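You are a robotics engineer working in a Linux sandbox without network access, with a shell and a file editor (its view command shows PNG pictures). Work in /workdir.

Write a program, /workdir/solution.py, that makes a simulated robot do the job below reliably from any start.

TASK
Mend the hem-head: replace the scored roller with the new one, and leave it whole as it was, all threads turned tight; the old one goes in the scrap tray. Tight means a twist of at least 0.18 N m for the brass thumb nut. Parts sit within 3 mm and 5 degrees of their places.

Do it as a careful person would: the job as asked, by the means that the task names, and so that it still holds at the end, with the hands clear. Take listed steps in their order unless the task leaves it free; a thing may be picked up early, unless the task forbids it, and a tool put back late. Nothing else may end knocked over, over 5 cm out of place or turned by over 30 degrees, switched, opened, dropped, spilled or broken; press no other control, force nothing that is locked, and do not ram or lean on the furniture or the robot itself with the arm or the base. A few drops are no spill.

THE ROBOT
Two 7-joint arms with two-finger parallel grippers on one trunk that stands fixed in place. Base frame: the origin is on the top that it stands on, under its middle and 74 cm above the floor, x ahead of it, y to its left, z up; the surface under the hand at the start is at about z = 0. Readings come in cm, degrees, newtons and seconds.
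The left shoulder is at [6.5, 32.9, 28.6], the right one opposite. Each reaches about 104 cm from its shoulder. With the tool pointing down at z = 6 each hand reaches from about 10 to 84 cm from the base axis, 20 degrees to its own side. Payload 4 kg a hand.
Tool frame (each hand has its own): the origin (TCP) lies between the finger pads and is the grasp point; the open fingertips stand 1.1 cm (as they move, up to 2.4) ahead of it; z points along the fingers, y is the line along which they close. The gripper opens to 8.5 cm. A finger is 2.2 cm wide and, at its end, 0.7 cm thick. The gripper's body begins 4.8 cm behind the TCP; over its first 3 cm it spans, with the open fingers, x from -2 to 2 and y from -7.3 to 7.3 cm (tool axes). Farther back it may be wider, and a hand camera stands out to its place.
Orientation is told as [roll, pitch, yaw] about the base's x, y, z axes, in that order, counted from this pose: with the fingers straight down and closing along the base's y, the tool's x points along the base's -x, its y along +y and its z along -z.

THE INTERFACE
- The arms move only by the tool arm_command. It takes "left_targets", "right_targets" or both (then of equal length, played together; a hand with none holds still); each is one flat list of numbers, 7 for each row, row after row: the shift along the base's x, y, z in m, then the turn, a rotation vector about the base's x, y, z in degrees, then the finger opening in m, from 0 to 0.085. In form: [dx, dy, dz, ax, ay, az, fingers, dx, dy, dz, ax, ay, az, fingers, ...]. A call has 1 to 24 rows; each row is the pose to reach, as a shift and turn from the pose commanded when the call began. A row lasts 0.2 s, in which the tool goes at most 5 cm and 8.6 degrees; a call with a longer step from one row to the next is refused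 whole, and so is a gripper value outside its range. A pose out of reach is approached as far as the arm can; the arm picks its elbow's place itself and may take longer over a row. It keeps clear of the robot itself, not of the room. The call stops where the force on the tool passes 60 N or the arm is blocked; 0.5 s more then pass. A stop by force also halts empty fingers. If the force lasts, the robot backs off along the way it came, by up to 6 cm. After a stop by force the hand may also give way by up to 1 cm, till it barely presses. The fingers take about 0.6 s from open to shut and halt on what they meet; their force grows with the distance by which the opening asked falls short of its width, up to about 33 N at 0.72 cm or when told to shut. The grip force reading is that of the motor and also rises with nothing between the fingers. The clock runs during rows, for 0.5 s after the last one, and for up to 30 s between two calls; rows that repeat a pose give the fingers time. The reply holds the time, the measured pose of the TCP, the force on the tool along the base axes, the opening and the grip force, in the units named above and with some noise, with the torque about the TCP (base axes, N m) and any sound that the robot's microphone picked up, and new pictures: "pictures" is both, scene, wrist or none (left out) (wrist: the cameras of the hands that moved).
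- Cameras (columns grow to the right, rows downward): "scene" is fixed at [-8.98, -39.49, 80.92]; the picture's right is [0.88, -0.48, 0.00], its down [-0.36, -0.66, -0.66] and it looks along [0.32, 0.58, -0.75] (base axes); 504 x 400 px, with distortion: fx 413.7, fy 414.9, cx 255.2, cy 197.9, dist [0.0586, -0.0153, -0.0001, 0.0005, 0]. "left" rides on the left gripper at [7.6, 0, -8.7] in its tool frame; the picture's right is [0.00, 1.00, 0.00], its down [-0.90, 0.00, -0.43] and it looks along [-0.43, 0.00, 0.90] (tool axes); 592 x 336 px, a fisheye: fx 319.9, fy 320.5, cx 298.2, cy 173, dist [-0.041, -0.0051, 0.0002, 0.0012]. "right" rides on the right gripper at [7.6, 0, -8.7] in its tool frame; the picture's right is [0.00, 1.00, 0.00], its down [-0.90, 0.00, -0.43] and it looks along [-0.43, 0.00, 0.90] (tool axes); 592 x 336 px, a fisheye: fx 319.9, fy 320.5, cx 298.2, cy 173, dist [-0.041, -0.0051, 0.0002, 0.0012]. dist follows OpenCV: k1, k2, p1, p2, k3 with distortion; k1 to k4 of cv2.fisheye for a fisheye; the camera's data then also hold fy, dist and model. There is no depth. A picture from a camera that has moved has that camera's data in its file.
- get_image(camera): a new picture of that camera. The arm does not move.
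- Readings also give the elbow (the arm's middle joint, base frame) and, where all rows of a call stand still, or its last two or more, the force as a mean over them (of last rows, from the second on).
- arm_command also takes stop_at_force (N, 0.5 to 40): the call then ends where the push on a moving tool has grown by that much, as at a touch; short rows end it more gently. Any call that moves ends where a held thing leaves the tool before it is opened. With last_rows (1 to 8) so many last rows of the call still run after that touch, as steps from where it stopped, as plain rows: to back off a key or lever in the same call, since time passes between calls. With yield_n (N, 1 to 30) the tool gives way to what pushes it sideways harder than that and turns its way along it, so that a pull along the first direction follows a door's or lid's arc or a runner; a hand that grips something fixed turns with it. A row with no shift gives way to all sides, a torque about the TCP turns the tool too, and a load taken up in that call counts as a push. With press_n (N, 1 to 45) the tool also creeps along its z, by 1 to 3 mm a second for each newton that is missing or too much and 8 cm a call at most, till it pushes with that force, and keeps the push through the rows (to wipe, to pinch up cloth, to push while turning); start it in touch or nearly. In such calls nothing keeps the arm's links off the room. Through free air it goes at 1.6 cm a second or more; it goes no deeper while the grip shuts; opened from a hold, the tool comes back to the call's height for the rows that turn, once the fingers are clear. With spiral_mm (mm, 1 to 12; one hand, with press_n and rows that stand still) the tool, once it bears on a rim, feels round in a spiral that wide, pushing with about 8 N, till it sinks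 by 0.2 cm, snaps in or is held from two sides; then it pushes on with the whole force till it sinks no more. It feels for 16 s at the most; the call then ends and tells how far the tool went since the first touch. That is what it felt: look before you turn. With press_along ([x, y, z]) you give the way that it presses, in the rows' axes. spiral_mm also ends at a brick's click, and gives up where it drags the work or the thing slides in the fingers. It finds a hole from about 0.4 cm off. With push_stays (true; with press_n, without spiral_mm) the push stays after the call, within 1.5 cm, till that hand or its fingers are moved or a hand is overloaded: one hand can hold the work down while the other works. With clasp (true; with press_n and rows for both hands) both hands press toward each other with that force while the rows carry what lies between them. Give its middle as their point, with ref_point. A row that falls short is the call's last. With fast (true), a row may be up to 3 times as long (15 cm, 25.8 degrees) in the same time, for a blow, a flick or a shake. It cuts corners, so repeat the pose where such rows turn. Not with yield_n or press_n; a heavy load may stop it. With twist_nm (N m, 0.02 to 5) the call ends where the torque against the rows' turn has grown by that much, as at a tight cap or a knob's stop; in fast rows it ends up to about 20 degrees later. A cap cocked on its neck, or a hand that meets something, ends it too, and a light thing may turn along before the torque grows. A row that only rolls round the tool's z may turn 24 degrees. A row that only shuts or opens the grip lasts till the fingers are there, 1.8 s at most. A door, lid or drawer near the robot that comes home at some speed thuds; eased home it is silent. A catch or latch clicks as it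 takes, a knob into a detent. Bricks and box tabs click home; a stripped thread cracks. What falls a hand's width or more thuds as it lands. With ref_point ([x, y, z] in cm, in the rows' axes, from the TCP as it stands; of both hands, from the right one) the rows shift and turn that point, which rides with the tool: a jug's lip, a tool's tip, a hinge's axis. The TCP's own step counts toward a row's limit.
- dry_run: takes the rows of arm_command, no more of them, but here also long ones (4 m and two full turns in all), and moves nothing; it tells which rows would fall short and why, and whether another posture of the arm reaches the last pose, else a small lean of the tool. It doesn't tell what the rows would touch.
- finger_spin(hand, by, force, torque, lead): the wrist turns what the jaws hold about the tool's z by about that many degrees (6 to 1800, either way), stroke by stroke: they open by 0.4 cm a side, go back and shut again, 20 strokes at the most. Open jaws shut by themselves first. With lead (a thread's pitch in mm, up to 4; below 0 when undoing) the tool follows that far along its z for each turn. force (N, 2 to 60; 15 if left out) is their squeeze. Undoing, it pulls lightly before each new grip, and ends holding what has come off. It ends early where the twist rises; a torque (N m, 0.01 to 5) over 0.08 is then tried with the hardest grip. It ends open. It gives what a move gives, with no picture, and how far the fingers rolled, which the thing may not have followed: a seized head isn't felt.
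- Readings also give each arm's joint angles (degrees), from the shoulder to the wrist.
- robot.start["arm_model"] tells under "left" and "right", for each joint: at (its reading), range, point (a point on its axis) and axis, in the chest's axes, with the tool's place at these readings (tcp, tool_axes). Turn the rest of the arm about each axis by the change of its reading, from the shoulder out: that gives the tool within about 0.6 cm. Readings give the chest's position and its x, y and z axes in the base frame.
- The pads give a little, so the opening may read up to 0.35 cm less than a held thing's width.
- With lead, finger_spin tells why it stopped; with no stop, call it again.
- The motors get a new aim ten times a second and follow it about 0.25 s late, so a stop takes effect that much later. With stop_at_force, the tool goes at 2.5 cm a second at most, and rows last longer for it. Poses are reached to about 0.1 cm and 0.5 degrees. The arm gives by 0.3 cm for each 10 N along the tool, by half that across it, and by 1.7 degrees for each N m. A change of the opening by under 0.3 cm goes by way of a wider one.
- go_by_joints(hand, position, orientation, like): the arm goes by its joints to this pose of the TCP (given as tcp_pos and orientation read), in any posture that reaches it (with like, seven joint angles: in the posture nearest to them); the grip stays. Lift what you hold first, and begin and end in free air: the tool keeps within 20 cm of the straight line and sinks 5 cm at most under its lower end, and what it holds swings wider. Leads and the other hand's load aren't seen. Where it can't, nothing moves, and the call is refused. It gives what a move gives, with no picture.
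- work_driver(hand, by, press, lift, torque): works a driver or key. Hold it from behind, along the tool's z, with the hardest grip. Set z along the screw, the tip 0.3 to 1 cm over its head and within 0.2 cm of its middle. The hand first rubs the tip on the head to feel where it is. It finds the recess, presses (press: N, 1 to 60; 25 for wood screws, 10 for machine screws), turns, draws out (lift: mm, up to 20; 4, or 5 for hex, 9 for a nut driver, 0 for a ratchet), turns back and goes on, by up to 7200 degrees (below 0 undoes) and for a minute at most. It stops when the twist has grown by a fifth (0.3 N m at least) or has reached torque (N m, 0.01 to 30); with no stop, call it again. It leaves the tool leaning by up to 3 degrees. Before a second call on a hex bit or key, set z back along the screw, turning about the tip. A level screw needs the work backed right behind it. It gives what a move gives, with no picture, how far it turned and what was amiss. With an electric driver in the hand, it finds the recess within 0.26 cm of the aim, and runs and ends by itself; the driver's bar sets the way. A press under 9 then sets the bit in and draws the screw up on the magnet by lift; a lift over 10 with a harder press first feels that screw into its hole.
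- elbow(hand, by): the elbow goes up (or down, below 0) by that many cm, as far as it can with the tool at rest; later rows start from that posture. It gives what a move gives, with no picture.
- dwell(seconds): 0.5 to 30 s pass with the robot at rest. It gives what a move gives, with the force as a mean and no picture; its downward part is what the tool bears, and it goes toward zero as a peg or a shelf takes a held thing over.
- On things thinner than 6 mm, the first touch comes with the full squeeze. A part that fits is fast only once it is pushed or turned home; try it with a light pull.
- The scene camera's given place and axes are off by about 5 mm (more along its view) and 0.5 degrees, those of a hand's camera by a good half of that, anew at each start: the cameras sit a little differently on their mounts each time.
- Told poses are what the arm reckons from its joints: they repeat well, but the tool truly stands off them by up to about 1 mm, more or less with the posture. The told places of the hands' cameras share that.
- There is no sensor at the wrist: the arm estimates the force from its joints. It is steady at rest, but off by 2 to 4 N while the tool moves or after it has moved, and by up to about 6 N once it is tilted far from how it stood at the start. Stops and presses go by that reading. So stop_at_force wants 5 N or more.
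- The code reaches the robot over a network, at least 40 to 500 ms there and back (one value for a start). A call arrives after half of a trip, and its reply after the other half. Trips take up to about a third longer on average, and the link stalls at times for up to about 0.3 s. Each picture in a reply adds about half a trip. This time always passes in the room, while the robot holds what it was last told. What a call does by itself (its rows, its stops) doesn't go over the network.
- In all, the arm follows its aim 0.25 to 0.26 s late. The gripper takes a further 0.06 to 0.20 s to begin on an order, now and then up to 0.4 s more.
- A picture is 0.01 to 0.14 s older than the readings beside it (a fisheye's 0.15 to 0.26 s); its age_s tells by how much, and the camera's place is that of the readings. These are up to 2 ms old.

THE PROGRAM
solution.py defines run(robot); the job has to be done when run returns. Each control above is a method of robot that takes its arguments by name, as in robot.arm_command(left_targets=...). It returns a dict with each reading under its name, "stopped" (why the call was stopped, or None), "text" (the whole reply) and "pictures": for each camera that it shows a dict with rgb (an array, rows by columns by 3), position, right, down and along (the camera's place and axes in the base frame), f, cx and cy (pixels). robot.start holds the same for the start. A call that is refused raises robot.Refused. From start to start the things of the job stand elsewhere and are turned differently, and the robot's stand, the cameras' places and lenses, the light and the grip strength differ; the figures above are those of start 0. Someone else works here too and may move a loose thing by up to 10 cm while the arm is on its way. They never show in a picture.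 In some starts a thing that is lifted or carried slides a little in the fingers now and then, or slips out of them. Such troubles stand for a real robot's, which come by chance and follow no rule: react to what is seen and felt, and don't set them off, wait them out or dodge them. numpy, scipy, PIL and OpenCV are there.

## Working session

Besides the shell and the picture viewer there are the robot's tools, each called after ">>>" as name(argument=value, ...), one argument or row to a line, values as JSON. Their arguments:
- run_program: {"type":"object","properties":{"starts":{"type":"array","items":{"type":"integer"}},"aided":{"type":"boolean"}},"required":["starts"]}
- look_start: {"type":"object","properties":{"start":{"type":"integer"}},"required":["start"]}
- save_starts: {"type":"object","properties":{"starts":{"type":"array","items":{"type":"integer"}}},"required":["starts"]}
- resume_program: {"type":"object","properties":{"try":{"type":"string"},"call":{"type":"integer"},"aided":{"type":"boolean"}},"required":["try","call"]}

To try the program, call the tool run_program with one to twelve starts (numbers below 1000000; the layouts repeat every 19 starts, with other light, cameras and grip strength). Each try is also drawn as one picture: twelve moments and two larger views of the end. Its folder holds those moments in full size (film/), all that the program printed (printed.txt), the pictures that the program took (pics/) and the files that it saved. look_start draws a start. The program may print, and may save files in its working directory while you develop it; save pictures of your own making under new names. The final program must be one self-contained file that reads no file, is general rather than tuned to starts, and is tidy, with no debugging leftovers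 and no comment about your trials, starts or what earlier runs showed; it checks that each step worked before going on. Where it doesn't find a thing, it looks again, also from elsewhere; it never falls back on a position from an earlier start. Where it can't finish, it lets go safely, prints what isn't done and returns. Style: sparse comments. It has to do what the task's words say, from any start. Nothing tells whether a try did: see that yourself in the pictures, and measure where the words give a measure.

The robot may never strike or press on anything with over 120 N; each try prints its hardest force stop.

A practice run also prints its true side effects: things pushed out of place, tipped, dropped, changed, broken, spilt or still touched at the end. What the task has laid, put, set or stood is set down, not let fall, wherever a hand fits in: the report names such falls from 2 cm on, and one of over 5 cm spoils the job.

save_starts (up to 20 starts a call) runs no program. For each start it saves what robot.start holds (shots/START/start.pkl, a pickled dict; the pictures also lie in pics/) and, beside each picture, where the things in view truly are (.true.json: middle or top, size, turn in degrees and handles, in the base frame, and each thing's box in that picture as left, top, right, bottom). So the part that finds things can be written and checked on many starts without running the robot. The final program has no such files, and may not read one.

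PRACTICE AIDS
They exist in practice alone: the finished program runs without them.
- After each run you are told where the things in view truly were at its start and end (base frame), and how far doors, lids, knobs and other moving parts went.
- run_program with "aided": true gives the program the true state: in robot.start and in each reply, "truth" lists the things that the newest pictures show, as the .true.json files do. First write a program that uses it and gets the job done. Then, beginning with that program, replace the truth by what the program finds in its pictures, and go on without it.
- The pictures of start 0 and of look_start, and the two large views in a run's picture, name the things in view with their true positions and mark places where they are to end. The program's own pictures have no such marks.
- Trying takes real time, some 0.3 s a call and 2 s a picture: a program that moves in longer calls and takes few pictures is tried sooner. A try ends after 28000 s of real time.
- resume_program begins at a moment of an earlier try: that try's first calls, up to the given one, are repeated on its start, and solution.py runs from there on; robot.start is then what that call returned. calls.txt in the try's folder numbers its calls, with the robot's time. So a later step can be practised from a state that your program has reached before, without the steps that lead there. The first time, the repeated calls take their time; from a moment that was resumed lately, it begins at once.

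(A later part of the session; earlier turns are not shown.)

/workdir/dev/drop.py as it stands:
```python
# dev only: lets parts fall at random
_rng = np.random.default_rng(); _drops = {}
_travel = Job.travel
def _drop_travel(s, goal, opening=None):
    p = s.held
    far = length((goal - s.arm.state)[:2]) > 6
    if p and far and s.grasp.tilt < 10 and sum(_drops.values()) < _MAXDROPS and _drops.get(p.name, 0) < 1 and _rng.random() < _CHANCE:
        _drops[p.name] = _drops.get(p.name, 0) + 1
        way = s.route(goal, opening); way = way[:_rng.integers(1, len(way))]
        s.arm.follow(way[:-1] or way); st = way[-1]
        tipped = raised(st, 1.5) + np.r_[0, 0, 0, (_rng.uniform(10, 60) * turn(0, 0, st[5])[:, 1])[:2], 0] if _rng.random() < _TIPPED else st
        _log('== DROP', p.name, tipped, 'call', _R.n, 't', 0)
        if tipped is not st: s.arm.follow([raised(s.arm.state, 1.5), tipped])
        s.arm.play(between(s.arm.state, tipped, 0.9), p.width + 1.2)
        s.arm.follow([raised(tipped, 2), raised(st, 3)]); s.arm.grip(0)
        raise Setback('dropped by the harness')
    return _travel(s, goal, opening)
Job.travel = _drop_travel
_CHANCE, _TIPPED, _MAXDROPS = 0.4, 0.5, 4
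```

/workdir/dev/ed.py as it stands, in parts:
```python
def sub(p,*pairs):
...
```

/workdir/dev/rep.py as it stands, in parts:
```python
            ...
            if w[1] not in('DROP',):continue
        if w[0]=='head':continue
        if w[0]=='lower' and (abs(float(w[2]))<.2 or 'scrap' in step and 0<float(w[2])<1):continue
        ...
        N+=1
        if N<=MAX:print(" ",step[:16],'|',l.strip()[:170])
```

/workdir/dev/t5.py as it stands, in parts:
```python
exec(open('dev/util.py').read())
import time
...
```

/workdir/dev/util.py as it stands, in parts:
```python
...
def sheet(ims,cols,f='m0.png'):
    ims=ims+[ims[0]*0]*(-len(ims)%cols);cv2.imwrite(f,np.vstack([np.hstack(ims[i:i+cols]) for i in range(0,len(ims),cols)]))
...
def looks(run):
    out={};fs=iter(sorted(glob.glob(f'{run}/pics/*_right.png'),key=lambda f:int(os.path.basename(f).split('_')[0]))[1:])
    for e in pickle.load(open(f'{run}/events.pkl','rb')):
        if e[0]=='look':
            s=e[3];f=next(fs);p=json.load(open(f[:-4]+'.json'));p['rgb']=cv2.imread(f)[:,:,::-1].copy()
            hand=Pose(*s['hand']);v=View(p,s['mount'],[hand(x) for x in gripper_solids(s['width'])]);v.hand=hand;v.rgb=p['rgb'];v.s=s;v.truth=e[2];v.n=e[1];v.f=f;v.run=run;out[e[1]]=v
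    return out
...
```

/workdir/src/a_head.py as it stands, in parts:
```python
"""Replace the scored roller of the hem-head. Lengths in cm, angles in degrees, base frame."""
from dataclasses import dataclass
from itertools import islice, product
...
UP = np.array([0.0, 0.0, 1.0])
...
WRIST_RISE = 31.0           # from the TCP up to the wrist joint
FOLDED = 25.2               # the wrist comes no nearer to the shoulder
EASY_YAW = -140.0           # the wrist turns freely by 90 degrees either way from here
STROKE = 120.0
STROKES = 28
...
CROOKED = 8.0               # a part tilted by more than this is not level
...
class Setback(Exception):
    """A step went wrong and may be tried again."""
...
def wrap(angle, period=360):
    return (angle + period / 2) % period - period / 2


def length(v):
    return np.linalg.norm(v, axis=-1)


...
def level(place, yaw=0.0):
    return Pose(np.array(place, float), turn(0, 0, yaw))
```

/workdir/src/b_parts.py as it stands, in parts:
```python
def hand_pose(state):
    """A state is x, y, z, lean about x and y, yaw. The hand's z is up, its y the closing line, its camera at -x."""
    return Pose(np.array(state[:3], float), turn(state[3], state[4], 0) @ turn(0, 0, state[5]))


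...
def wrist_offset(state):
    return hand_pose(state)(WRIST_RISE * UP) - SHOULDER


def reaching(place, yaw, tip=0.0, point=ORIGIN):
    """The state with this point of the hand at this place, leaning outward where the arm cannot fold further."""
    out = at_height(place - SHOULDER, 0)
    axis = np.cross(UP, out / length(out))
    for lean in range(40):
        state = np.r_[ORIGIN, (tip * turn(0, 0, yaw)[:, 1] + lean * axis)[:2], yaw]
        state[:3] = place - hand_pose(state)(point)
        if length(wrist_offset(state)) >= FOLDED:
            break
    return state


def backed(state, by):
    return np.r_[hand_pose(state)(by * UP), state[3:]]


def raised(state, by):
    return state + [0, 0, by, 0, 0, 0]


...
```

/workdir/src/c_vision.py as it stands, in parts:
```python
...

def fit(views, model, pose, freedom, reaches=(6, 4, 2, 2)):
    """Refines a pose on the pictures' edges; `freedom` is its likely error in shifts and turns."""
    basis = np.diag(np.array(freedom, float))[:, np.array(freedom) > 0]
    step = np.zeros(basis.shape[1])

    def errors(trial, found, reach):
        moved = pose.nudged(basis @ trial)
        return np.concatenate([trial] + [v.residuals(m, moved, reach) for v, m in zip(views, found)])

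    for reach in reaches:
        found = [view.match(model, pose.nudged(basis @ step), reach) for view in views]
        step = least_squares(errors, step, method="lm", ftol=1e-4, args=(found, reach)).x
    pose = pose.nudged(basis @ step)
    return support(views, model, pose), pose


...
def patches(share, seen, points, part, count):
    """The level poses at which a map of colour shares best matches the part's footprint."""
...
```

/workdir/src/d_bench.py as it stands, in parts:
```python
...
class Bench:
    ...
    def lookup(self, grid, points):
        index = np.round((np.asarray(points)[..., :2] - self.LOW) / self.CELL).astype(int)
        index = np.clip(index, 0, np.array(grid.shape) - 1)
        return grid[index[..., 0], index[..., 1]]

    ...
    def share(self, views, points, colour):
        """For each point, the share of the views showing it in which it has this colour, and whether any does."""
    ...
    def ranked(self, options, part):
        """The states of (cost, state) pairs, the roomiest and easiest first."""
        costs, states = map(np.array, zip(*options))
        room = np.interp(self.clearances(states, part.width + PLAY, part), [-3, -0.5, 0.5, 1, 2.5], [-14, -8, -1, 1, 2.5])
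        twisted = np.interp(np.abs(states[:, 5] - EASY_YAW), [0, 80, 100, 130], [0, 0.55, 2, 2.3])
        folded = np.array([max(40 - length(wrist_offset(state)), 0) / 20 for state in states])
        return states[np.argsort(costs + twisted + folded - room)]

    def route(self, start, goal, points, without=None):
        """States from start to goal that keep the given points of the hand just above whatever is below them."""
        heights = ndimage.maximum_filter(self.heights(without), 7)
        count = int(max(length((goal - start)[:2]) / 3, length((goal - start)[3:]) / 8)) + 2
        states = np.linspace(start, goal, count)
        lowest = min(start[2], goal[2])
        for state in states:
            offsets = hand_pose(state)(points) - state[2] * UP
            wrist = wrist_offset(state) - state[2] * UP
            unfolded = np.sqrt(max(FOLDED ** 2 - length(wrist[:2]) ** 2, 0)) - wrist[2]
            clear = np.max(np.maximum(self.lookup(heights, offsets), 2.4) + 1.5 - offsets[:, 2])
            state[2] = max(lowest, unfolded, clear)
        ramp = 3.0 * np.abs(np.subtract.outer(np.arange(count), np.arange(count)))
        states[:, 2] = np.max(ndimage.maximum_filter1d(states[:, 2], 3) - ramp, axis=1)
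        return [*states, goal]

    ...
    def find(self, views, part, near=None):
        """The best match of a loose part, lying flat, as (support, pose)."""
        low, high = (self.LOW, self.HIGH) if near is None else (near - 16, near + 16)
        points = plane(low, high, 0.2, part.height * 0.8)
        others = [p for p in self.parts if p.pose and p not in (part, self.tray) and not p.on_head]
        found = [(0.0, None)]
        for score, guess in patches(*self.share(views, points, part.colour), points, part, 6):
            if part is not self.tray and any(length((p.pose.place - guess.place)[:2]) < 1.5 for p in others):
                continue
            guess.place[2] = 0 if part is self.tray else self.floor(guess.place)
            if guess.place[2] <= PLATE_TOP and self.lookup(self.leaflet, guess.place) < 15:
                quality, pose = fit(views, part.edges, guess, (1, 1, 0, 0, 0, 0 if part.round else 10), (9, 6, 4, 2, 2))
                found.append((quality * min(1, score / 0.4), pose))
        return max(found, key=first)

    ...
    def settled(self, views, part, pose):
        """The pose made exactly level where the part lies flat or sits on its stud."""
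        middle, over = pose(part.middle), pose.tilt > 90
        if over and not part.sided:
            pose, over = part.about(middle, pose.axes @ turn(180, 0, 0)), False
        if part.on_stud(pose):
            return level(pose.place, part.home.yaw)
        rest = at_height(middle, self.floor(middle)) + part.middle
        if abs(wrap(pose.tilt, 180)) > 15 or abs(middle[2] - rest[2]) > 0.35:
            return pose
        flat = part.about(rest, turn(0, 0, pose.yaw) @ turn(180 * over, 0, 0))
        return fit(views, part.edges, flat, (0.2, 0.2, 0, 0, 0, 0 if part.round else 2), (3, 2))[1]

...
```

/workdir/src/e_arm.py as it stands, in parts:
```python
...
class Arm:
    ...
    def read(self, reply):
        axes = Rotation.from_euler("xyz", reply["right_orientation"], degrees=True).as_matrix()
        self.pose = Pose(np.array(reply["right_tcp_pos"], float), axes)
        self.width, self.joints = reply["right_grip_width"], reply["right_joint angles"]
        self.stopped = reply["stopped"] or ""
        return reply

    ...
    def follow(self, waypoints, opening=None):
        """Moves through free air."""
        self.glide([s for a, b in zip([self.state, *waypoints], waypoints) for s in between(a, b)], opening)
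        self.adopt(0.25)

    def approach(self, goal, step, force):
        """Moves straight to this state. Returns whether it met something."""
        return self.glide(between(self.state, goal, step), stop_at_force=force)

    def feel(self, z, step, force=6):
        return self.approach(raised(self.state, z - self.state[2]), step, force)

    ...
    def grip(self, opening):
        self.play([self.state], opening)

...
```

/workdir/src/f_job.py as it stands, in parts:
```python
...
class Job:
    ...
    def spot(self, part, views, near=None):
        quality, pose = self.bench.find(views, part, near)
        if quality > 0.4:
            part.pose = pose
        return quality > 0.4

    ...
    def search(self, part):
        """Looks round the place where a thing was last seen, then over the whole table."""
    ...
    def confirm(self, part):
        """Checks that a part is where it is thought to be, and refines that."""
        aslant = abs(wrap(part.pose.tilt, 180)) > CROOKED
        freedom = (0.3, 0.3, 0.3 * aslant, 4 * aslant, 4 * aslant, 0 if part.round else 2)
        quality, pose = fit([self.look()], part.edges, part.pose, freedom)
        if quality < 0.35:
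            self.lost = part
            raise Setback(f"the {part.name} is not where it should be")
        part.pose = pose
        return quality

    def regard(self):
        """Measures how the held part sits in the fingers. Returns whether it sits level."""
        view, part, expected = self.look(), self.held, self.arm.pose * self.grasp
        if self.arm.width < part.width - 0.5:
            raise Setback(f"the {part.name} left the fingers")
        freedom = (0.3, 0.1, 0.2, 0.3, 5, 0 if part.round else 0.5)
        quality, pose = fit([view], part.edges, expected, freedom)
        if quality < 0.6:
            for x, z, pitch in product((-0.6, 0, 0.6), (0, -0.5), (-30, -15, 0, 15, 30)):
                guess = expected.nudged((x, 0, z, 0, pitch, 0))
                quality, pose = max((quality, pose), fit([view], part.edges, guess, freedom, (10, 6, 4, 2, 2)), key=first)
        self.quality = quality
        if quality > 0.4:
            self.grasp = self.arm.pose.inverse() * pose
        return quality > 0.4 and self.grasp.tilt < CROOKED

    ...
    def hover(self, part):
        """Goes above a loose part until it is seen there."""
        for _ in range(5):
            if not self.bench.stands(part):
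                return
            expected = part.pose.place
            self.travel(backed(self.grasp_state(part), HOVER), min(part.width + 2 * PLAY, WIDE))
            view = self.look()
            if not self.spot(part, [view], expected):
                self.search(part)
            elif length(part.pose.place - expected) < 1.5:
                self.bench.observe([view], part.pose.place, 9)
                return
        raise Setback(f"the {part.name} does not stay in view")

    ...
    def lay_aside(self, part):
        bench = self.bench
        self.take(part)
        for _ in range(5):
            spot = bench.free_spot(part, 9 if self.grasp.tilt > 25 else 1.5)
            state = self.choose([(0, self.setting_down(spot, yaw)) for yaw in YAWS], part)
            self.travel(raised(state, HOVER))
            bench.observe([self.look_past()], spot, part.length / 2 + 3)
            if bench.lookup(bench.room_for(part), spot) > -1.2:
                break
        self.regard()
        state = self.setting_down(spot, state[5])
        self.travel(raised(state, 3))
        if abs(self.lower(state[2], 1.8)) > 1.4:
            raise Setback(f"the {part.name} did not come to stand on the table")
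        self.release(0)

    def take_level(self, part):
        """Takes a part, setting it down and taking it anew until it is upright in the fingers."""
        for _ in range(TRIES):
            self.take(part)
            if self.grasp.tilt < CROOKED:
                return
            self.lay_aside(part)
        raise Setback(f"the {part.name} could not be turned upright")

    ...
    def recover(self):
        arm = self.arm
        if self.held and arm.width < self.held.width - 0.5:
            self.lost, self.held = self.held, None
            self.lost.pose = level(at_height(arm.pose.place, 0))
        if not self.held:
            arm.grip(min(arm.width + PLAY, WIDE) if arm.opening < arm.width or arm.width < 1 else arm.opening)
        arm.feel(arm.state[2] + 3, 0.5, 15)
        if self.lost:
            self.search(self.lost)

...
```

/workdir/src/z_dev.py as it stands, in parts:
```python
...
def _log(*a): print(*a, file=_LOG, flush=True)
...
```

```bash
cd /workdir && MAX=45 python3 dev/rep.py 'runs/015*' | cut -c1-190 | head -80; grep 'dry' runs/015_start3/log.txt | cut -d' ' -f10- | sort | uniq -c | sort -rn | head -5
```

```text
## runs/015_start1
  DROP shaft nut [ | == DROP shaft nut [  25.56    5.07    8.73    0.     -0.   -132.5 ] call 143 t 0
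  search shaft nut | fallen 161 shaft nut 0.75 [24.66  6.68  0.9 ] T 0 err [-0.04  0.08  0.  ] true [24.7, 6.6, 0.9] tilt 0 yaw -17.0
  search shaft nut | fallen 173 shaft nut 0.75 [24.64  6.66  0.9 ] T 0 err [-0.06  0.06  0.  ] true [24.7, 6.6, 0.9] tilt 0 yaw -17.0
  DROP bridge [ 24 | == DROP bridge [  24.99    3.21   11.97   30.33  -19.94 -123.41] call 204 t 0
  search bridge | fallen 224 bridge 0.87 [27.33  5.35  0.6 ] T 0 err [0.03 0.05 0.  ] true [27.3, 5.3, 0.6] tilt 0 yaw -116.0
  search bridge | fallen 237 bridge 0.87 [27.3   5.34  0.6 ] T 0 err [-0.    0.04 -0.  ] true [27.3, 5.3, 0.6] tilt 0 yaw -116.0
  DROP spacer [ 30 | == DROP spacer [  30.52   23.05    9.07    0.     -0.   -110.  ] call 287 t 0
  DROP spacer [ 30 | ! 288 heard: thud
  search spacer | fallen 304 spacer 0.86 [28.49 21.94  0.6 ] T 0 err [-0.01  0.04  0.  ] true [28.5, 21.9, 0.6] tilt 0 yaw -72.0
  search spacer | fallen 316 spacer 0.84 [28.5  21.93  0.6 ] T 0 err [0.   0.03 0.  ] true [28.5, 21.9, 0.6] tilt 0 yaw -72.0
  scrap scored rol | choose [  11.07  -15.52    3.76  -12.43    3.51 -140.  ] [1.]
  DROP bevelled ro | == DROP bevelled roller [  20.85    1.94   10.5     7.98   -8.52 -136.88] call 407 t 0
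  search bevelled  | fallen 426 bevelled roller 0.87 [22.31  3.12  0.9 ] T 0 err [0.01 0.02 0.  ] true [22.3, 3.1, 0.9] tilt 0 yaw -39.0
  search bevelled  | fallen 438 bevelled roller 0.8 [22.27  3.11  0.9 ] T 0 err [-0.03  0.01  0.  ] true [22.3, 3.1, 0.9] tilt 0 yaw -39.0
  fasten post nut | ! 623 fingers rolled: 40.0 | strokes: 1
## runs/015_start3
   | ! 1 left hand out of reach, approached as far as the arm can: row 9 (row 9: joint 6, 7 at its end (1 is at the shoulder); short by 0.8 cm and 0.0 degrees)
  DROP shaft nut [ | == DROP shaft nut [ 21.96  14.13  16.69  -0.02   0.02 -95.  ] call 144 t 0
  DROP shaft nut [ | ! 145 heard: thud
  search shaft nut | fallen 162 shaft nut 0.69 [21.3  11.99  2.1 ] T 0 err [ 0.   -0.01  0.  ] true [21.3, 12.0, 2.1] tilt 0 yaw 60.0
  search shaft nut | fallen 175 shaft nut 0.67 [21.32 12.02  2.1 ] T 0 err [0.02 0.02 0.  ] true [21.3, 12.0, 2.1] tilt 0 yaw 60.0
  lay_aside shaft  | choose [ 21.64  11.48   4.14  25.98  15.   -60.  ] [1.12]
  lay_aside shaft  | find 180 shaft nut 0.0
  search shaft nut | fallen 195 shaft nut 0.65 [21.3  12.03  2.1 ] T 0 err [0.   0.03 0.  ] true [21.3, 12.0, 2.1] tilt 0 yaw 60.0
  search shaft nut | fallen 207 shaft nut 0.65 [21.32 12.03  2.1 ] T 0 err [0.02 0.03 0.  ] true [21.3, 12.0, 2.1] tilt 0 yaw 60.0
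  search shaft nut | choose [ 21.63  11.48   4.14  25.98  15.   -60.  ] [1.12]
  search shaft nut | find 212 shaft nut 0.0
  search shaft nut | fallen 226 shaft nut 0.65 [21.31 12.01  2.1 ] T 0 err [0.01 0.01 0.  ] true [21.3, 12.0, 2.1] tilt 0 yaw 60.0
  search shaft nut | fallen 239 shaft nut 0.67 [21.33 12.    2.1 ] T 0 err [0.03 0.   0.  ] true [21.3, 12.0, 2.1] tilt 0 yaw 60.0
  search shaft nut | choose [ 21.64  11.46   4.14  25.98  15.   -60.  ] [1.12]
  search shaft nut | find 244 shaft nut 0.0
  search shaft nut | fallen 259 shaft nut 0.66 [21.33 12.02  2.1 ] T 0 err [0.03 0.02 0.  ] true [21.3, 12.0, 2.1] tilt 0 yaw 60.0
  search shaft nut | fallen 271 shaft nut 0.65 [21.32 12.01  2.1 ] T 0 err [0.02 0.01 0.  ] true [21.3, 12.0, 2.1] tilt 0 yaw 60.0
  search shaft nut | choose [ 21.64  11.47   4.14  25.98  15.   -60.  ] [1.12]
  search shaft nut | find 276 shaft nut 0.0
  search shaft nut | fallen 291 shaft nut 0.65 [21.31 12.01  2.1 ] T 0 err [0.01 0.01 0.  ] true [21.3, 12.0, 2.1] tilt 0 yaw 60.0
  search shaft nut | fallen 303 shaft nut 0.66 [21.31 12.02  2.1 ] T 0 err [0.01 0.02 0.  ] true [21.3, 12.0, 2.1] tilt 0 yaw 60.0
  search shaft nut | choose [ 21.63  11.48   4.14  25.98  15.   -60.  ] [1.12]
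  search shaft nut | find 308 shaft nut 0.0
  search shaft nut | fallen 322 shaft nut 0.67 [21.31 12.02  2.1 ] T 0 err [0.01 0.02 0.  ] true [21.3, 12.0, 2.1] tilt 0 yaw 60.0
  search shaft nut | fallen 334 shaft nut 0.65 [21.31 12.02  2.1 ] T 0 err [0.01 0.02 0.  ] true [21.3, 12.0, 2.1] tilt 0 yaw 60.0
  lay_aside shaft  | choose [ 21.63  11.47   4.14  25.98  15.   -60.  ] [1.12]
  lay_aside shaft  | find 341 shaft nut 0.0
  search shaft nut | fallen 355 shaft nut 0.68 [21.32 12.02  2.1 ] T 0 err [0.02 0.02 0.  ] true [21.3, 12.0, 2.1] tilt 0 yaw 60.0
  search shaft nut | fallen 367 shaft nut 0.68 [21.32 12.02  2.1 ] T 0 err [0.02 0.02 0.  ] true [21.3, 12.0, 2.1] tilt 0 yaw 60.0
  search shaft nut | choose [ 21.64  11.48   4.14  25.98  15.   -60.  ] [1.12]
  search shaft nut | find 372 shaft nut 0.0
  search shaft nut | fallen 386 shaft nut 0.67 [21.33 12.02  2.1 ] T 0 err [0.03 0.02 0.  ] true [21.3, 12.0, 2.1] tilt 0 yaw 60.0
  search shaft nut | fallen 399 shaft nut 0.66 [21.34 12.01  2.1 ] T 0 err [0.04 0.01 0.  ] true [21.3, 12.0, 2.1] tilt 0 yaw 60.0
  search shaft nut | choose [ 21.65  11.47   4.14  25.98  15.   -60.  ] [1.12]
  search shaft nut | find 404 shaft nut 0.0
  search shaft nut | fallen 419 shaft nut 0.66 [21.31 12.02  2.1 ] T 0 err [0.01 0.02 0.  ] true [21.3, 12.0, 2.1] tilt 0 yaw 60.0
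  search shaft nut | fallen 431 shaft nut 0.65 [21.32 12.02  2.1 ] T 0 err [0.02 0.02 0.  ] true [21.3, 12.0, 2.1] tilt 0 yaw 60.0
  search shaft nut | choose [ 21.63  11.47   4.14  25.98  15.   -60.  ] [1.12]
  search shaft nut | find 436 shaft nut 0.0
  search shaft nut | fallen 451 shaft nut 0.64 [21.31 12.02  2.1 ] T 0 err [0.01 0.02 0.  ] true [21.3, 12.0, 2.1] tilt 0 yaw 60.0
  search shaft nut | fallen 463 shaft nut 0.64 [21.33 12.02  2.1 ] T 0 err [0.03 0.02 0.  ] true [21.3, 12.0, 2.1] tilt 0 yaw 60.0
  search shaft nut | choose [ 21.64  11.48   4.14  25.98  15.   -60.  ] [1.12]
  search shaft nut | find 468 shaft nut 0.0
  search shaft nut | fallen 482 shaft nut 0.64 [21.31 12.02  2.1 ] T 0 err [0.01 0.02 0.  ] true [21.3, 12.0, 2.1] tilt 0 yaw 60.0
  search shaft nut | fallen 494 shaft nut 0.66 [21.31 12.01  2.1 ] T 0 err [0.01 0.01 0.  ] true [21.3, 12.0, 2.1] tilt 0 yaw 60.0
    130 every row is in reach
```

```bash
cd /workdir && MAX=500 python3 dev/rep.py 'runs/015_start3' | cut -c1-200 | sed -n '62,92p'; cat > /tmp/a.py <<'E'
exec(open('dev/util.py').read())
L=looks(sys.argv[1]);ks=[min(L,key=lambda n:abs(n-int(a))) for a in sys.argv[2:]]
ims=[L[k].rgb[::-1,::-1,::-1].copy() for k in ks]
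for i,k in zip(ims,ks): cv2.putText(i,str(k),(5,325),0,.6,(0,255,0),2)
sheet(ims,2)
E
cp /tmp/a.py dev/show.py; python3 dev/show.py runs/015_start3 180 175 700 745
```

```text
  search shaft nut | fallen 623 shaft nut 0.65 [21.32 12.03  2.1 ] T 0 err [0.02 0.03 0.  ] true [21.3, 12.0, 2.1] tilt 0 yaw 60.0
  search shaft nut | choose [ 21.64  11.48   4.14  25.98  15.   -60.  ] [1.12]
  search shaft nut | find 628 shaft nut 0.0
  search shaft nut | fallen 643 shaft nut 0.65 [21.31 12.04  2.1 ] T 0 err [0.01 0.04 0.  ] true [21.3, 12.0, 2.1] tilt 0 yaw 60.0
  search shaft nut | fallen 655 shaft nut 0.65 [21.33 12.01  2.1 ] T 0 err [0.03 0.01 0.  ] true [21.3, 12.0, 2.1] tilt 0 yaw 60.0
  lay_aside shaft  | choose [ 21.64  11.47   4.14  25.98  15.   -60.  ] [1.12]
  lay_aside shaft  | find 662 shaft nut 0.0
  search shaft nut | fallen 677 shaft nut 0.66 [21.3  12.01  2.1 ] T 0 err [0.   0.01 0.  ] true [21.3, 12.0, 2.1] tilt 0 yaw 60.0
  search shaft nut | fallen 689 shaft nut 0.66 [21.23 11.94  2.06] T 16 err [-0.07 -0.06 -0.04] true [21.3, 12.0, 2.1] tilt 0 yaw 60.0
  search shaft nut | choose [ 21.54  11.39   3.88  26.14  14.72 -60.62] [1.12]
  search shaft nut | confirm 695 0.67 [21.08 11.59  0.74] [ 2.3 14.3 43.7] err [-0.03 -0.28 -0.49] true [21.3, 12.0, 2.1] tilt 0 yaw 60.0
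  search shaft nut | choose [  30.49    6.54    3.16   -2.76  -31.54 -185.  ] [3.]
  search shaft nut | regard 704 0.62 [ 1.49 -0.04 -3.39] [  0.  -31.3   0. ] err [-0.21  0.02 -1.04] true [31.2, 6.5, 7.4] tilt 1 yaw -65.0
  search shaft nut | lower gap -0.98
  search shaft nut | confirm 711 0.47 [31.19  6.42  0.  ] [  0.    0.  174.9] err [-0.11  0.02  0.  ] true [31.3, 6.4, 0.9] tilt 0 yaw -64.0
  DROP bridge [ 23 | == DROP bridge [  23.15   18.61   16.48    0.02   -0.02 -104.32] call 720 t 0
  search bridge | fallen 737 bridge 0.83 [39.66 24.33  0.6 ] T 0 err [0.06 0.03 0.  ] true [39.6, 24.3, 0.6] tilt 180 yaw -77.0
  search bridge | fallen 749 bridge 0.95 [39.57 24.3   0.6 ] T 0 err [-0.03  0.   -0.  ] true [39.6, 24.3, 0.6] tilt 180 yaw -77.0
  lay_aside bridge | choose [ 39.52  24.51   2.74  -9.74  -2.28 -76.8 ] [-1.58]
  lay_aside bridge | ! 751 right hand out of reach, approached as far as the arm can: row 3 (row 3: joint 4 at its end (1 is at the shoulder); short by 0.5 cm and 2.0 degrees)
  recover | ! 753 right hand out of reach, approached as far as the arm can: row 5 (row 5: joint 4 at its end (1 is at the shoulder); short by 0.6 cm and 0.0 degrees)
  recover | ! 755 right hand out of reach, approached as far as the arm can: row 4 (row 4: joint 4 at its end (1 is at the shoulder); short by 0.5 cm and 0.0 degrees)
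  recover | ! 757 right hand out of reach, approached as far as the arm can: row 4 (row 4: joint 4 at its end (1 is at the shoulder); short by 0.5 cm and 0.0 degrees)
  recover | ! 759 right hand out of reach, approached as far as the arm can: row 4 (row 4: joint 4 at its end (1 is at the shoulder); short by 0.6 cm and 0.0 degrees)
  recover | ! 761 right hand out of reach, approached as far as the arm can: row 7 (row 7: joint 4, 6 at its end (1 is at the shoulder); short by 0.6 cm and 2.0 degrees)
```

View /workdir/m0.png

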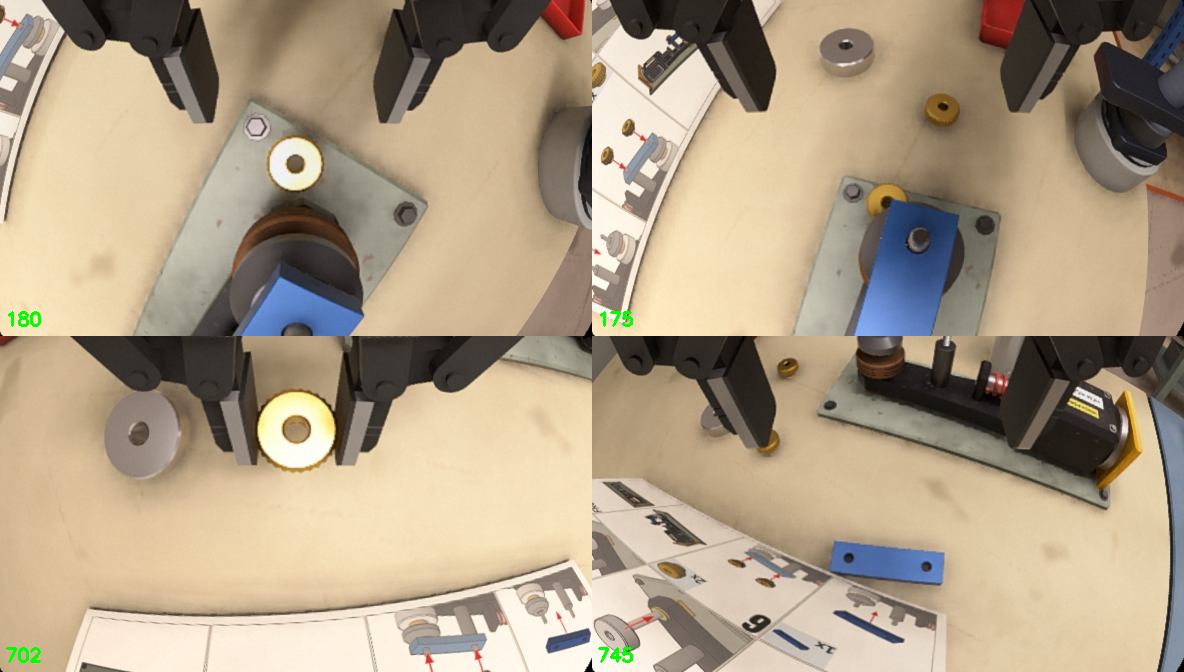

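```bash
cd /workdir && grep -E '^ +\. (73[5-9]|74.|75.) ' runs/015_start3/log.txt | sed -E 's/F \[[^]]*\]//' | cut -c7-170
```

```text
. 735 arm_c  1367.9 [23.18, 18.6, 19.97] [0.0, 0.0, 115.0]  0.01 w 8.53 0.1 j [86, 38, 26, 75, -17, 70, -124] 
. 736 dwell {'seconds': 0.5} 1369.4 [23.16, 18.62, 19.96] [0.1, 0.0, 115.1]  0.03 w 8.53 0.0 j [86, 38, 26, 75, -17, 70, -124] 
. 739 arm_c  1379.0 [39.62, 24.32, 20.16] [0.1, 0.0, 115.1]  -0.01 w 8.53 0.0 j [66, 57, 24, 36, -20, 90, -117] 
. 740 dwell {'seconds': 0.5} 1380.6 [39.61, 24.29, 20.15] [0.1, 0.0, 115.1]  -0.03 w 8.53 0.0 j [66, 57, 24, 36, -20, 90, -117] 
. 743 arm_c  1385.1 [39.63, 24.31, 22.03] [0.1, 0.0, -160.1]  0.03 w 8.53 0.0 j [62, 56, 11, 32, -9, 92, -37] 
. 744 dwell {'seconds': 0.5} 1386.6 [39.62, 24.32, 22.03] [0.1, 0.0, -160.2]  0.09 w 8.53 0.1 j [62, 56, 11, 32, -9, 92, -37] 
. 747 arm_c  1391.1 [39.69, 24.32, 20.15] [0.0, -0.1, -74.9]  0.04 w 8.53 0.1 j [59, 56, -1, 35, 1, 89, 45] 
. 748 dwell {'seconds': 0.5} 1392.4 [39.69, 24.32, 20.14] [0.0, -0.1, -75.0]  -0.03 w 8.53 0.1 j [59, 57, -1, 35, 1, 89, 45] 
. 751 arm_c  1399.7 [39.32, 25.33, 19.05] [0.0, -8.0, -76.6]  0.11 w 6.03 0.0 j [63, 72, 3, 3, 3, 111, 43] 
. 752 arm_c  1401.1 [39.33, 25.27, 18.99] [-0.1, -8.1, -76.6]  0.1 w 7.52 0.2 j [63, 72, 3, 3, 3, 111, 43] 
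. 753 arm_c {'stop_at_force': 15} 1405.8 [39.17, 25.05, 20.59] [0.6, -8.1, -76.6]  -0.09 w 7.52 0.1 j [63, 71, 17, 1, -11, 113, 43] 
. 754 arm_c  1406.9 [39.2, 25.03, 20.61] [0.4, -8.0, -76.6]  -0.12 w 7.52 0.1 j [63, 71, 17, 1, -11, 113, 43] 
. 755 arm_c {'stop_at_force': 15} 1411.7 [39.16, 24.88, 21.78] [0.5, -7.5, -76.7]  0.05 w 7.52 0.1 j [63, 70, 9, 2, -4, 114, 43] 
. 756 arm_c  1412.8 [39.1, 24.88, 21.82] [0.6, -7.5, -76.6]  -0.04 w 7.52 0.0 j [63, 70, 9, 3, -3, 113, 43] 
. 757 arm_c {'stop_at_force': 15} 1417.2 [39.02, 24.59, 22.98] [0.7, -7.4, -76.7]  -0.02 w 7.52 0.1 j [63, 69, 2, 2, 4, 114, 43] 
. 758 arm_c  1418.3 [38.95, 24.66, 23.09] [0.8, -7.3, -76.6]  0.09 w 7.52 0.2 j [63, 69, 2, 2, 4, 114, 43] 
. 759 arm_c {'stop_at_force': 15} 1422.5 [38.93, 24.4, 24.28] [0.8, -6.8, -76.6]  -0.08 w 7.52 0.1 j [62, 68, -6, 1, 12, 115, 43] 
```

```bash
cd /workdir && cat > /tmp/e.py <<'E'
exec(open('dev/ed.py').read())
sub('a_head.py',("FOLDED = 25.2               # the wrist comes no nearer to the shoulder\n","FOLDED = 25.2               # the wrist comes no nearer to the shoulder\nSTRETCHED = 72.0            # and gets no farther from it\n"))
sub('b_parts.py',("leaning outward where the arm cannot fold further","leaning where the arm's reach calls for it"),
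("    for lean in range(40):\n","    for lean in sorted(range(-60, 41), key=abs):\n"),
("if length(wrist_offset(state)) >= FOLDED:","if FOLDED <= length(wrist_offset(state)) <= STRETCHED - 2:"))
sub('c_vision.py',("def fit(views, model, pose, freedom, reaches=(6, 4, 2, 2)):","def fit(views, model, pose, freedom, reaches=(6, 4, 2, 2), axes=np.eye(3)):"),
("likely error in shifts and turns.","likely error along and about `axes`."),
("    basis = np.diag(np.array(freedom, float))[:, np.array(freedom) > 0]","    basis = np.kron(np.eye(2), pose.axes.T @ axes) @ np.diag(freedom)[:, np.array(freedom) > 0]"))
sub('d_bench.py',("abs(wrap(pose.tilt, 180)) > 15","abs(wrap(pose.tilt, 180)) > 25"),
("        folded = np.array([max(40 - length(wrist_offset(state)), 0) / 20 for state in states])\n        return states[np.argsort(costs + twisted + folded - room)]",
 "        cramped = np.interp([length(wrist_offset(state)) for state in states], [FOLDED, 40, 64, STRETCHED], [0.8, 0, 0, 1.5])\n        return states[np.argsort(costs + twisted + cramped - room)]"),
(("        lowest = min(start[2], goal[2])\n","        return [*states, goal]"),'''        ceilings = []
        for state in states:
            offsets = hand_pose(state)(points) - state[2] * UP
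            wrist = wrist_offset(state) - state[2] * UP
            low, high = np.sqrt(np.maximum(np.square([FOLDED, STRETCHED]) - length(wrist[:2]) ** 2, 0)) - wrist[2]
            clear = np.max(np.maximum(self.lookup(heights, offsets), 2.4) + 1.5 - offsets[:, 2])
            state[2] = max(min(start[2], goal[2]), clear, low * (length(wrist[:2]) < FOLDED))
            ceilings.append(high)
        ramp = 3.0 * np.abs(np.subtract.outer(np.arange(count), np.arange(count)))
        states[:, 2] = np.minimum(np.max(ndimage.maximum_filter1d(states[:, 2], 3) - ramp, axis=1), ceilings)
'''),
("""        for score, guess in patches(*self.share(views, points, part.colour), points, part, 6):
""","""        unmoved = [(1, level(part.pose.place, part.pose.yaw))] if near is not None else []
        for score, guess in unmoved + patches(*self.share(views, points, part.colour), points, part, 6):
"""))
sub('f_job.py',("""        aslant = abs(wrap(part.pose.tilt, 180)) > CROOKED
        freedom = (0.3, 0.3, 0.3 * aslant, 4 * aslant, 4 * aslant, 0 if part.round else 2)
""","""        sway = 3 * (abs(wrap(part.pose.tilt, 180)) > CROOKED)
        freedom = (0.3, 0.3, 0, sway, sway, sway if part.round else 2)
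"""),
("fit([view], part.edges, expected, freedom)","fit([view], part.edges, expected, freedom, axes=self.arm.pose.axes)"),
("                quality, pose = max((quality, pose), fit([view], part.edges, guess, freedom, (10, 6, 4, 2, 2)), key=first)\n",
 "                other = fit([view], part.edges, guess, freedom, (10, 6, 4, 2, 2), self.arm.pose.axes)\n                quality, pose = max((quality, pose), other, key=first)\n"),
("        self.regard()\n        state = self.setting_down","        if self.grasp.tilt < CROOKED:\n            self.regard()\n        state = self.setting_down"),
("""            if not self.spot(part, [view], expected):
                self.search(part)
            elif length""","""            if not self.spot(part, [view], expected):
                return self.search(part)
            if length"""),
("        arm.feel(arm.state[2] + 3, 0.5, 15)\n","        with suppress(Setback):\n            arm.approach(backed(arm.state, 3), 0.5, 15)\n"))
sub('d_bench.py',("if near is not None else []","if part.pose and near is not None else []"))
sub('a_head.py',("from dataclasses","from contextlib import suppress\nfrom dataclasses"))
E
python3 /tmp/e.py
python3 - <<'E'
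s=open('/workdir/dev/drop.py').read()
s=s.replace("        way = s.route(","""        if _rng.random() < _FLIP:
            st = reaching(np.array([38, -14, _rng.uniform(5, 8)]), -90, _rng.uniform(75, 100))
            _travel(s, raised(st, 0)); _log('== DROP', p.name, st, 'call', _R.n, 't', 0)
            s.arm.grip(p.width + 1.2); s.arm.follow([raised(st, 6), np.r_[st[:2], 14, 0, 0, -90]]); s.arm.grip(0)
            raise Setback('dropped by the harness')
        way = s.route(""").replace("_CHANCE, _TIPPED, _MAXDROPS = 0.4, 0.5, 4","_CHANCE, _TIPPED, _MAXDROPS, _FLIP = 0.6, 0.5, 6, 0.8")
open('/workdir/dev/drop.py','w').write(s)
s=open('/workdir/dev/rep.py').read()
s=s.replace("        if w[0]=='head':continue","""        if w[0]=='head' or 'heard: thud' in l or 'left hand out' in l or 'fingers rolled: 40' in l or (w[0]=='choose' and 'scrap' in step):continue
        if w[0]=='fallen':
            key=l.split('true')[-1];same=key==globals().get('lastkey');lastkey=key
            if same and float(l.split('[')[0].split()[-1])>.6:continue""").replace("l.strip()[:170]","' '.join(l.split())[:170]")
open('/workdir/dev/rep.py','w').write(s)
E
dev/build.sh dev/drop.py
```

```text
1317 solution.py
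```

>>> run_program(
  starts=[0,2,4,6],
  aided=true,
)

```text
start 0: the program ran to its end; ended at 936 s after 603 calls; force stops 0; side effects: none; picture: runs/016_start0/film.png
truly, at the start (base frame, cm): new roller middle [30.9, 8.0, 1.0], turned -179.0 degrees; bevelled pre-hem roller middle [19.0, 6.0, 9.0], turned -90.0 degrees; blue bearing bridge middle [19.0, 9.6, 10.6], turned -90.0 degrees; brass thumb nut middle [19.0, 6.0, 12.1], turned -90.0 degrees; brass thumb nut middle [19.0, 13.2, 12.1], turned -90.0 degrees; scored roller middle [19.0, 6.0, 5.9], turned -90.0 degrees; scrap tray top [13.3, -12.7, 0.4], turned -91.0 degrees; leaflet middle [49.3, 12.5, 13.3], turned -92.0 degrees; scrap tray middle [13.3, -12.7, 1.4], turned -91.0 degrees
truly, at the end (base frame, cm): new roller middle [30.9, 8.0, 1.0], turned -179.0 degrees; bevelled pre-hem roller middle [19.0, 6.0, 9.0], turned -90.0 degrees; blue bearing bridge middle [38.0, -11.8, 5.2], turned 90.0 degrees; brass thumb nut middle [30.1, -1.0, 0.9], turned -51.0 degrees; brass thumb nut middle [26.6, -6.0, 0.9], turned -35.0 degrees; scored roller middle [19.0, 6.0, 5.9], turned -90.0 degrees; scrap tray top [13.3, -12.7, 0.4], turned -91.0 degrees; leaflet middle [49.3, 12.5, 13.3], turned -92.0 degrees; scrap tray middle [13.3, -12.7, 1.4], turned -91.0 degrees
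Trying again: dropped by the harness.
Trying again: the bridge was not found.
Trying again: the bridge was not found.
Trying again: the bridge was not found.
Trying again: the bridge was not found.
Trying again: the bridge was not found.
Not done: the bridge was not found.
calls 603 t 936.3 cpu 156

start 2: the program ran to its end; ended at 751 s after 512 calls; force stops 0; side effects: none; picture: runs/016_start2/film.png
truly, at the start (base frame, cm): new roller middle [24.1, -3.2, 1.0], turned -87.0 degrees; bevelled pre-hem roller middle [19.0, 16.0, 9.0], turned -90.0 degrees; blue bearing bridge middle [19.0, 19.6, 10.6], turned -90.0 degrees; brass thumb nut middle [19.0, 16.0, 12.1], turned -90.0 degrees; brass thumb nut middle [19.0, 23.2, 12.1], turned -90.0 degrees; scored roller middle [19.0, 16.0, 5.9], turned -90.0 degrees; scrap tray top [11.0, -16.0, 0.4], turned -90.0 degrees; leaflet middle [41.7, 25.1, 13.3], turned -104.0 degrees; scrap tray middle [11.0, -16.0, 1.4], turned -90.0 degrees
truly, at the end (base frame, cm): new roller middle [24.1, -3.2, 1.0], turned -87.0 degrees; bronze spacer middle [21.0, -10.5, 0.6], turned -111.0 degrees; bevelled pre-hem roller middle [27.7, -11.4, 0.9], turned 57.0 degrees; blue bearing bridge middle [35.5, -26.4, 0.6], turned -65.0 degrees; brass thumb nut middle [16.0, -4.5, 0.9], turned -73.0 degrees; brass thumb nut middle [17.5, 2.0, 0.9], turned -65.0 degrees; scored roller middle [47.0, -12.0, 1.0], turned -103.0 degrees; scrap tray top [11.0, -16.0, 0.4], turned -90.0 degrees; leaflet middle [41.7, 25.1, 13.3], turned -104.0 degrees; scrap tray middle [11.0, -16.0, 1.4], turned -90.0 degrees
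Trying again: the part left the fingers.
Trying again: dropped by the harness.
Trying again: dropped by the harness.
Trying again: a pose is out of reach.
Trying again: a pose is out of reach.
Trying again: a pose is out of reach.
Trying again: a pose is out of reach.
Trying again: a pose is out of reach.
Trying again: stopped in row 8 (right hand): the arm was blocked (forearm on something outside); the commanded pose is now the measured one.
Trying again: the place for the scored roller is out of reach.
Trying again: the place for the scored roller is out of reach.
Trying again: the place for the scored roller is out of reach.
Trying again: the place for the scored roller is out of reach.
Trying again: the place for the scored roller is out of reach.
Not done: the place for the scored roller is out of reach.
calls 512 t 751.3 cpu 36

start 4: the program ran to its end; ended at 251 s after 296 calls; force stops 0; side effects: head nut is still touched; picture: runs/016_start4/film.png
truly, at the start (base frame, cm): new roller middle [5.8, 14.2, 1.0], turned 132.0 degrees; bevelled pre-hem roller middle [19.0, 26.0, 9.0], turned -90.0 degrees; blue bearing bridge middle [19.0, 29.6, 10.6], turned -90.0 degrees; brass thumb nut middle [19.0, 26.0, 12.1], turned -90.0 degrees; brass thumb nut middle [19.0, 33.2, 12.1], turned -90.0 degrees; scored roller middle [19.0, 26.0, 5.9], turned -90.0 degrees; scrap tray top [17.0, -0.3, 0.4], turned 58.0 degrees; leaflet middle [44.1, 31.3, 13.3], turned -85.0 degrees; scrap tray middle [17.0, -0.3, 1.4], turned 58.0 degrees
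truly, at the end (base frame, cm): new roller middle [5.8, 14.2, 1.0], turned 132.0 degrees; bevelled pre-hem roller middle [19.0, 26.0, 9.0], turned -90.0 degrees; blue bearing bridge middle [19.0, 29.6, 10.6], turned -90.0 degrees; brass thumb nut middle [19.0, 26.0, 12.1], turned -90.0 degrees; brass thumb nut middle [19.0, 33.1, 15.1], turned 25.0 degrees; scored roller middle [19.0, 26.0, 5.9], turned -90.0 degrees; scrap tray top [17.0, -0.3, 0.4], turned 58.0 degrees; leaflet middle [44.1, 31.3, 13.3], turned -85.0 degrees; scrap tray middle [17.0, -0.3, 1.4], turned 58.0 degrees
Trying again: a pose is out of reach.
Trying again: a pose is out of reach.
Trying again: the place for the post nut is out of reach.
Trying again: the place for the post nut is out of reach.
Trying again: the place for the post nut is out of reach.
Trying again: the place for the post nut is out of reach.
Not done: the place for the post nut is out of reach.
Trying again: the place for the post nut is out of reach.
Trying again: the place for the post nut is out of reach.
Trying again: the place for the post nut is out of reach.
Trying again: the place for the post nut is out of reach.
Trying again: the place for the post nut is out of reach.
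Trying again: the place for the post nut is out of reach.
The hand is not clear: the place for the post nut is out of reach.
calls 296 t 246.1 cpu 6

start 6: the program ran to its end; ended at 326 s after 204 calls; force stops 0; side effects: none; picture: runs/016_start6/film.png
truly, at the start (base frame, cm): new roller middle [28.2, 1.8, 1.0], turned -43.0 degrees; bevelled pre-hem roller middle [19.0, 16.0, 9.0], turned -90.0 degrees; blue bearing bridge middle [19.0, 19.6, 10.6], turned -90.0 degrees; brass thumb nut middle [19.0, 16.0, 12.1], turned -90.0 degrees; brass thumb nut middle [19.0, 23.2, 12.1], turned -90.0 degrees; scored roller middle [19.0, 16.0, 5.9], turned -90.0 degrees; scrap tray top [11.0, -16.0, 0.4], turned -90.0 degrees; leaflet middle [44.3, 6.4, 13.3], turned -87.0 degrees
truly, at the end (base frame, cm): new roller middle [28.2, 1.8, 1.0], turned -43.0 degrees; bevelled pre-hem roller middle [19.0, 16.0, 9.0], turned -90.0 degrees; blue bearing bridge middle [19.0, 19.6, 10.6], turned -90.0 degrees; brass thumb nut middle [19.0, 16.0, 12.1], turned -90.0 degrees; brass thumb nut middle [15.1, 8.8, 1.5], turned 135.0 degrees; scored roller middle [19.0, 16.0, 5.9], turned -90.0 degrees; scrap tray top [11.0, -16.0, 0.4], turned -90.0 degrees; leaflet middle [45.8, 6.7, 13.3], turned -84.0 degrees; scrap tray middle [11.0, -16.0, 1.4], turned -90.0 degrees
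Trying again: dropped by the harness.
Trying again: a pose is out of reach.
Trying again: a pose is out of reach.
Trying again: a pose is out of reach.
Trying again: a pose is out of reach.
Trying again: a pose is out of reach.
Not done: a pose is out of reach.
calls 204 t 325.8 cpu 7
```

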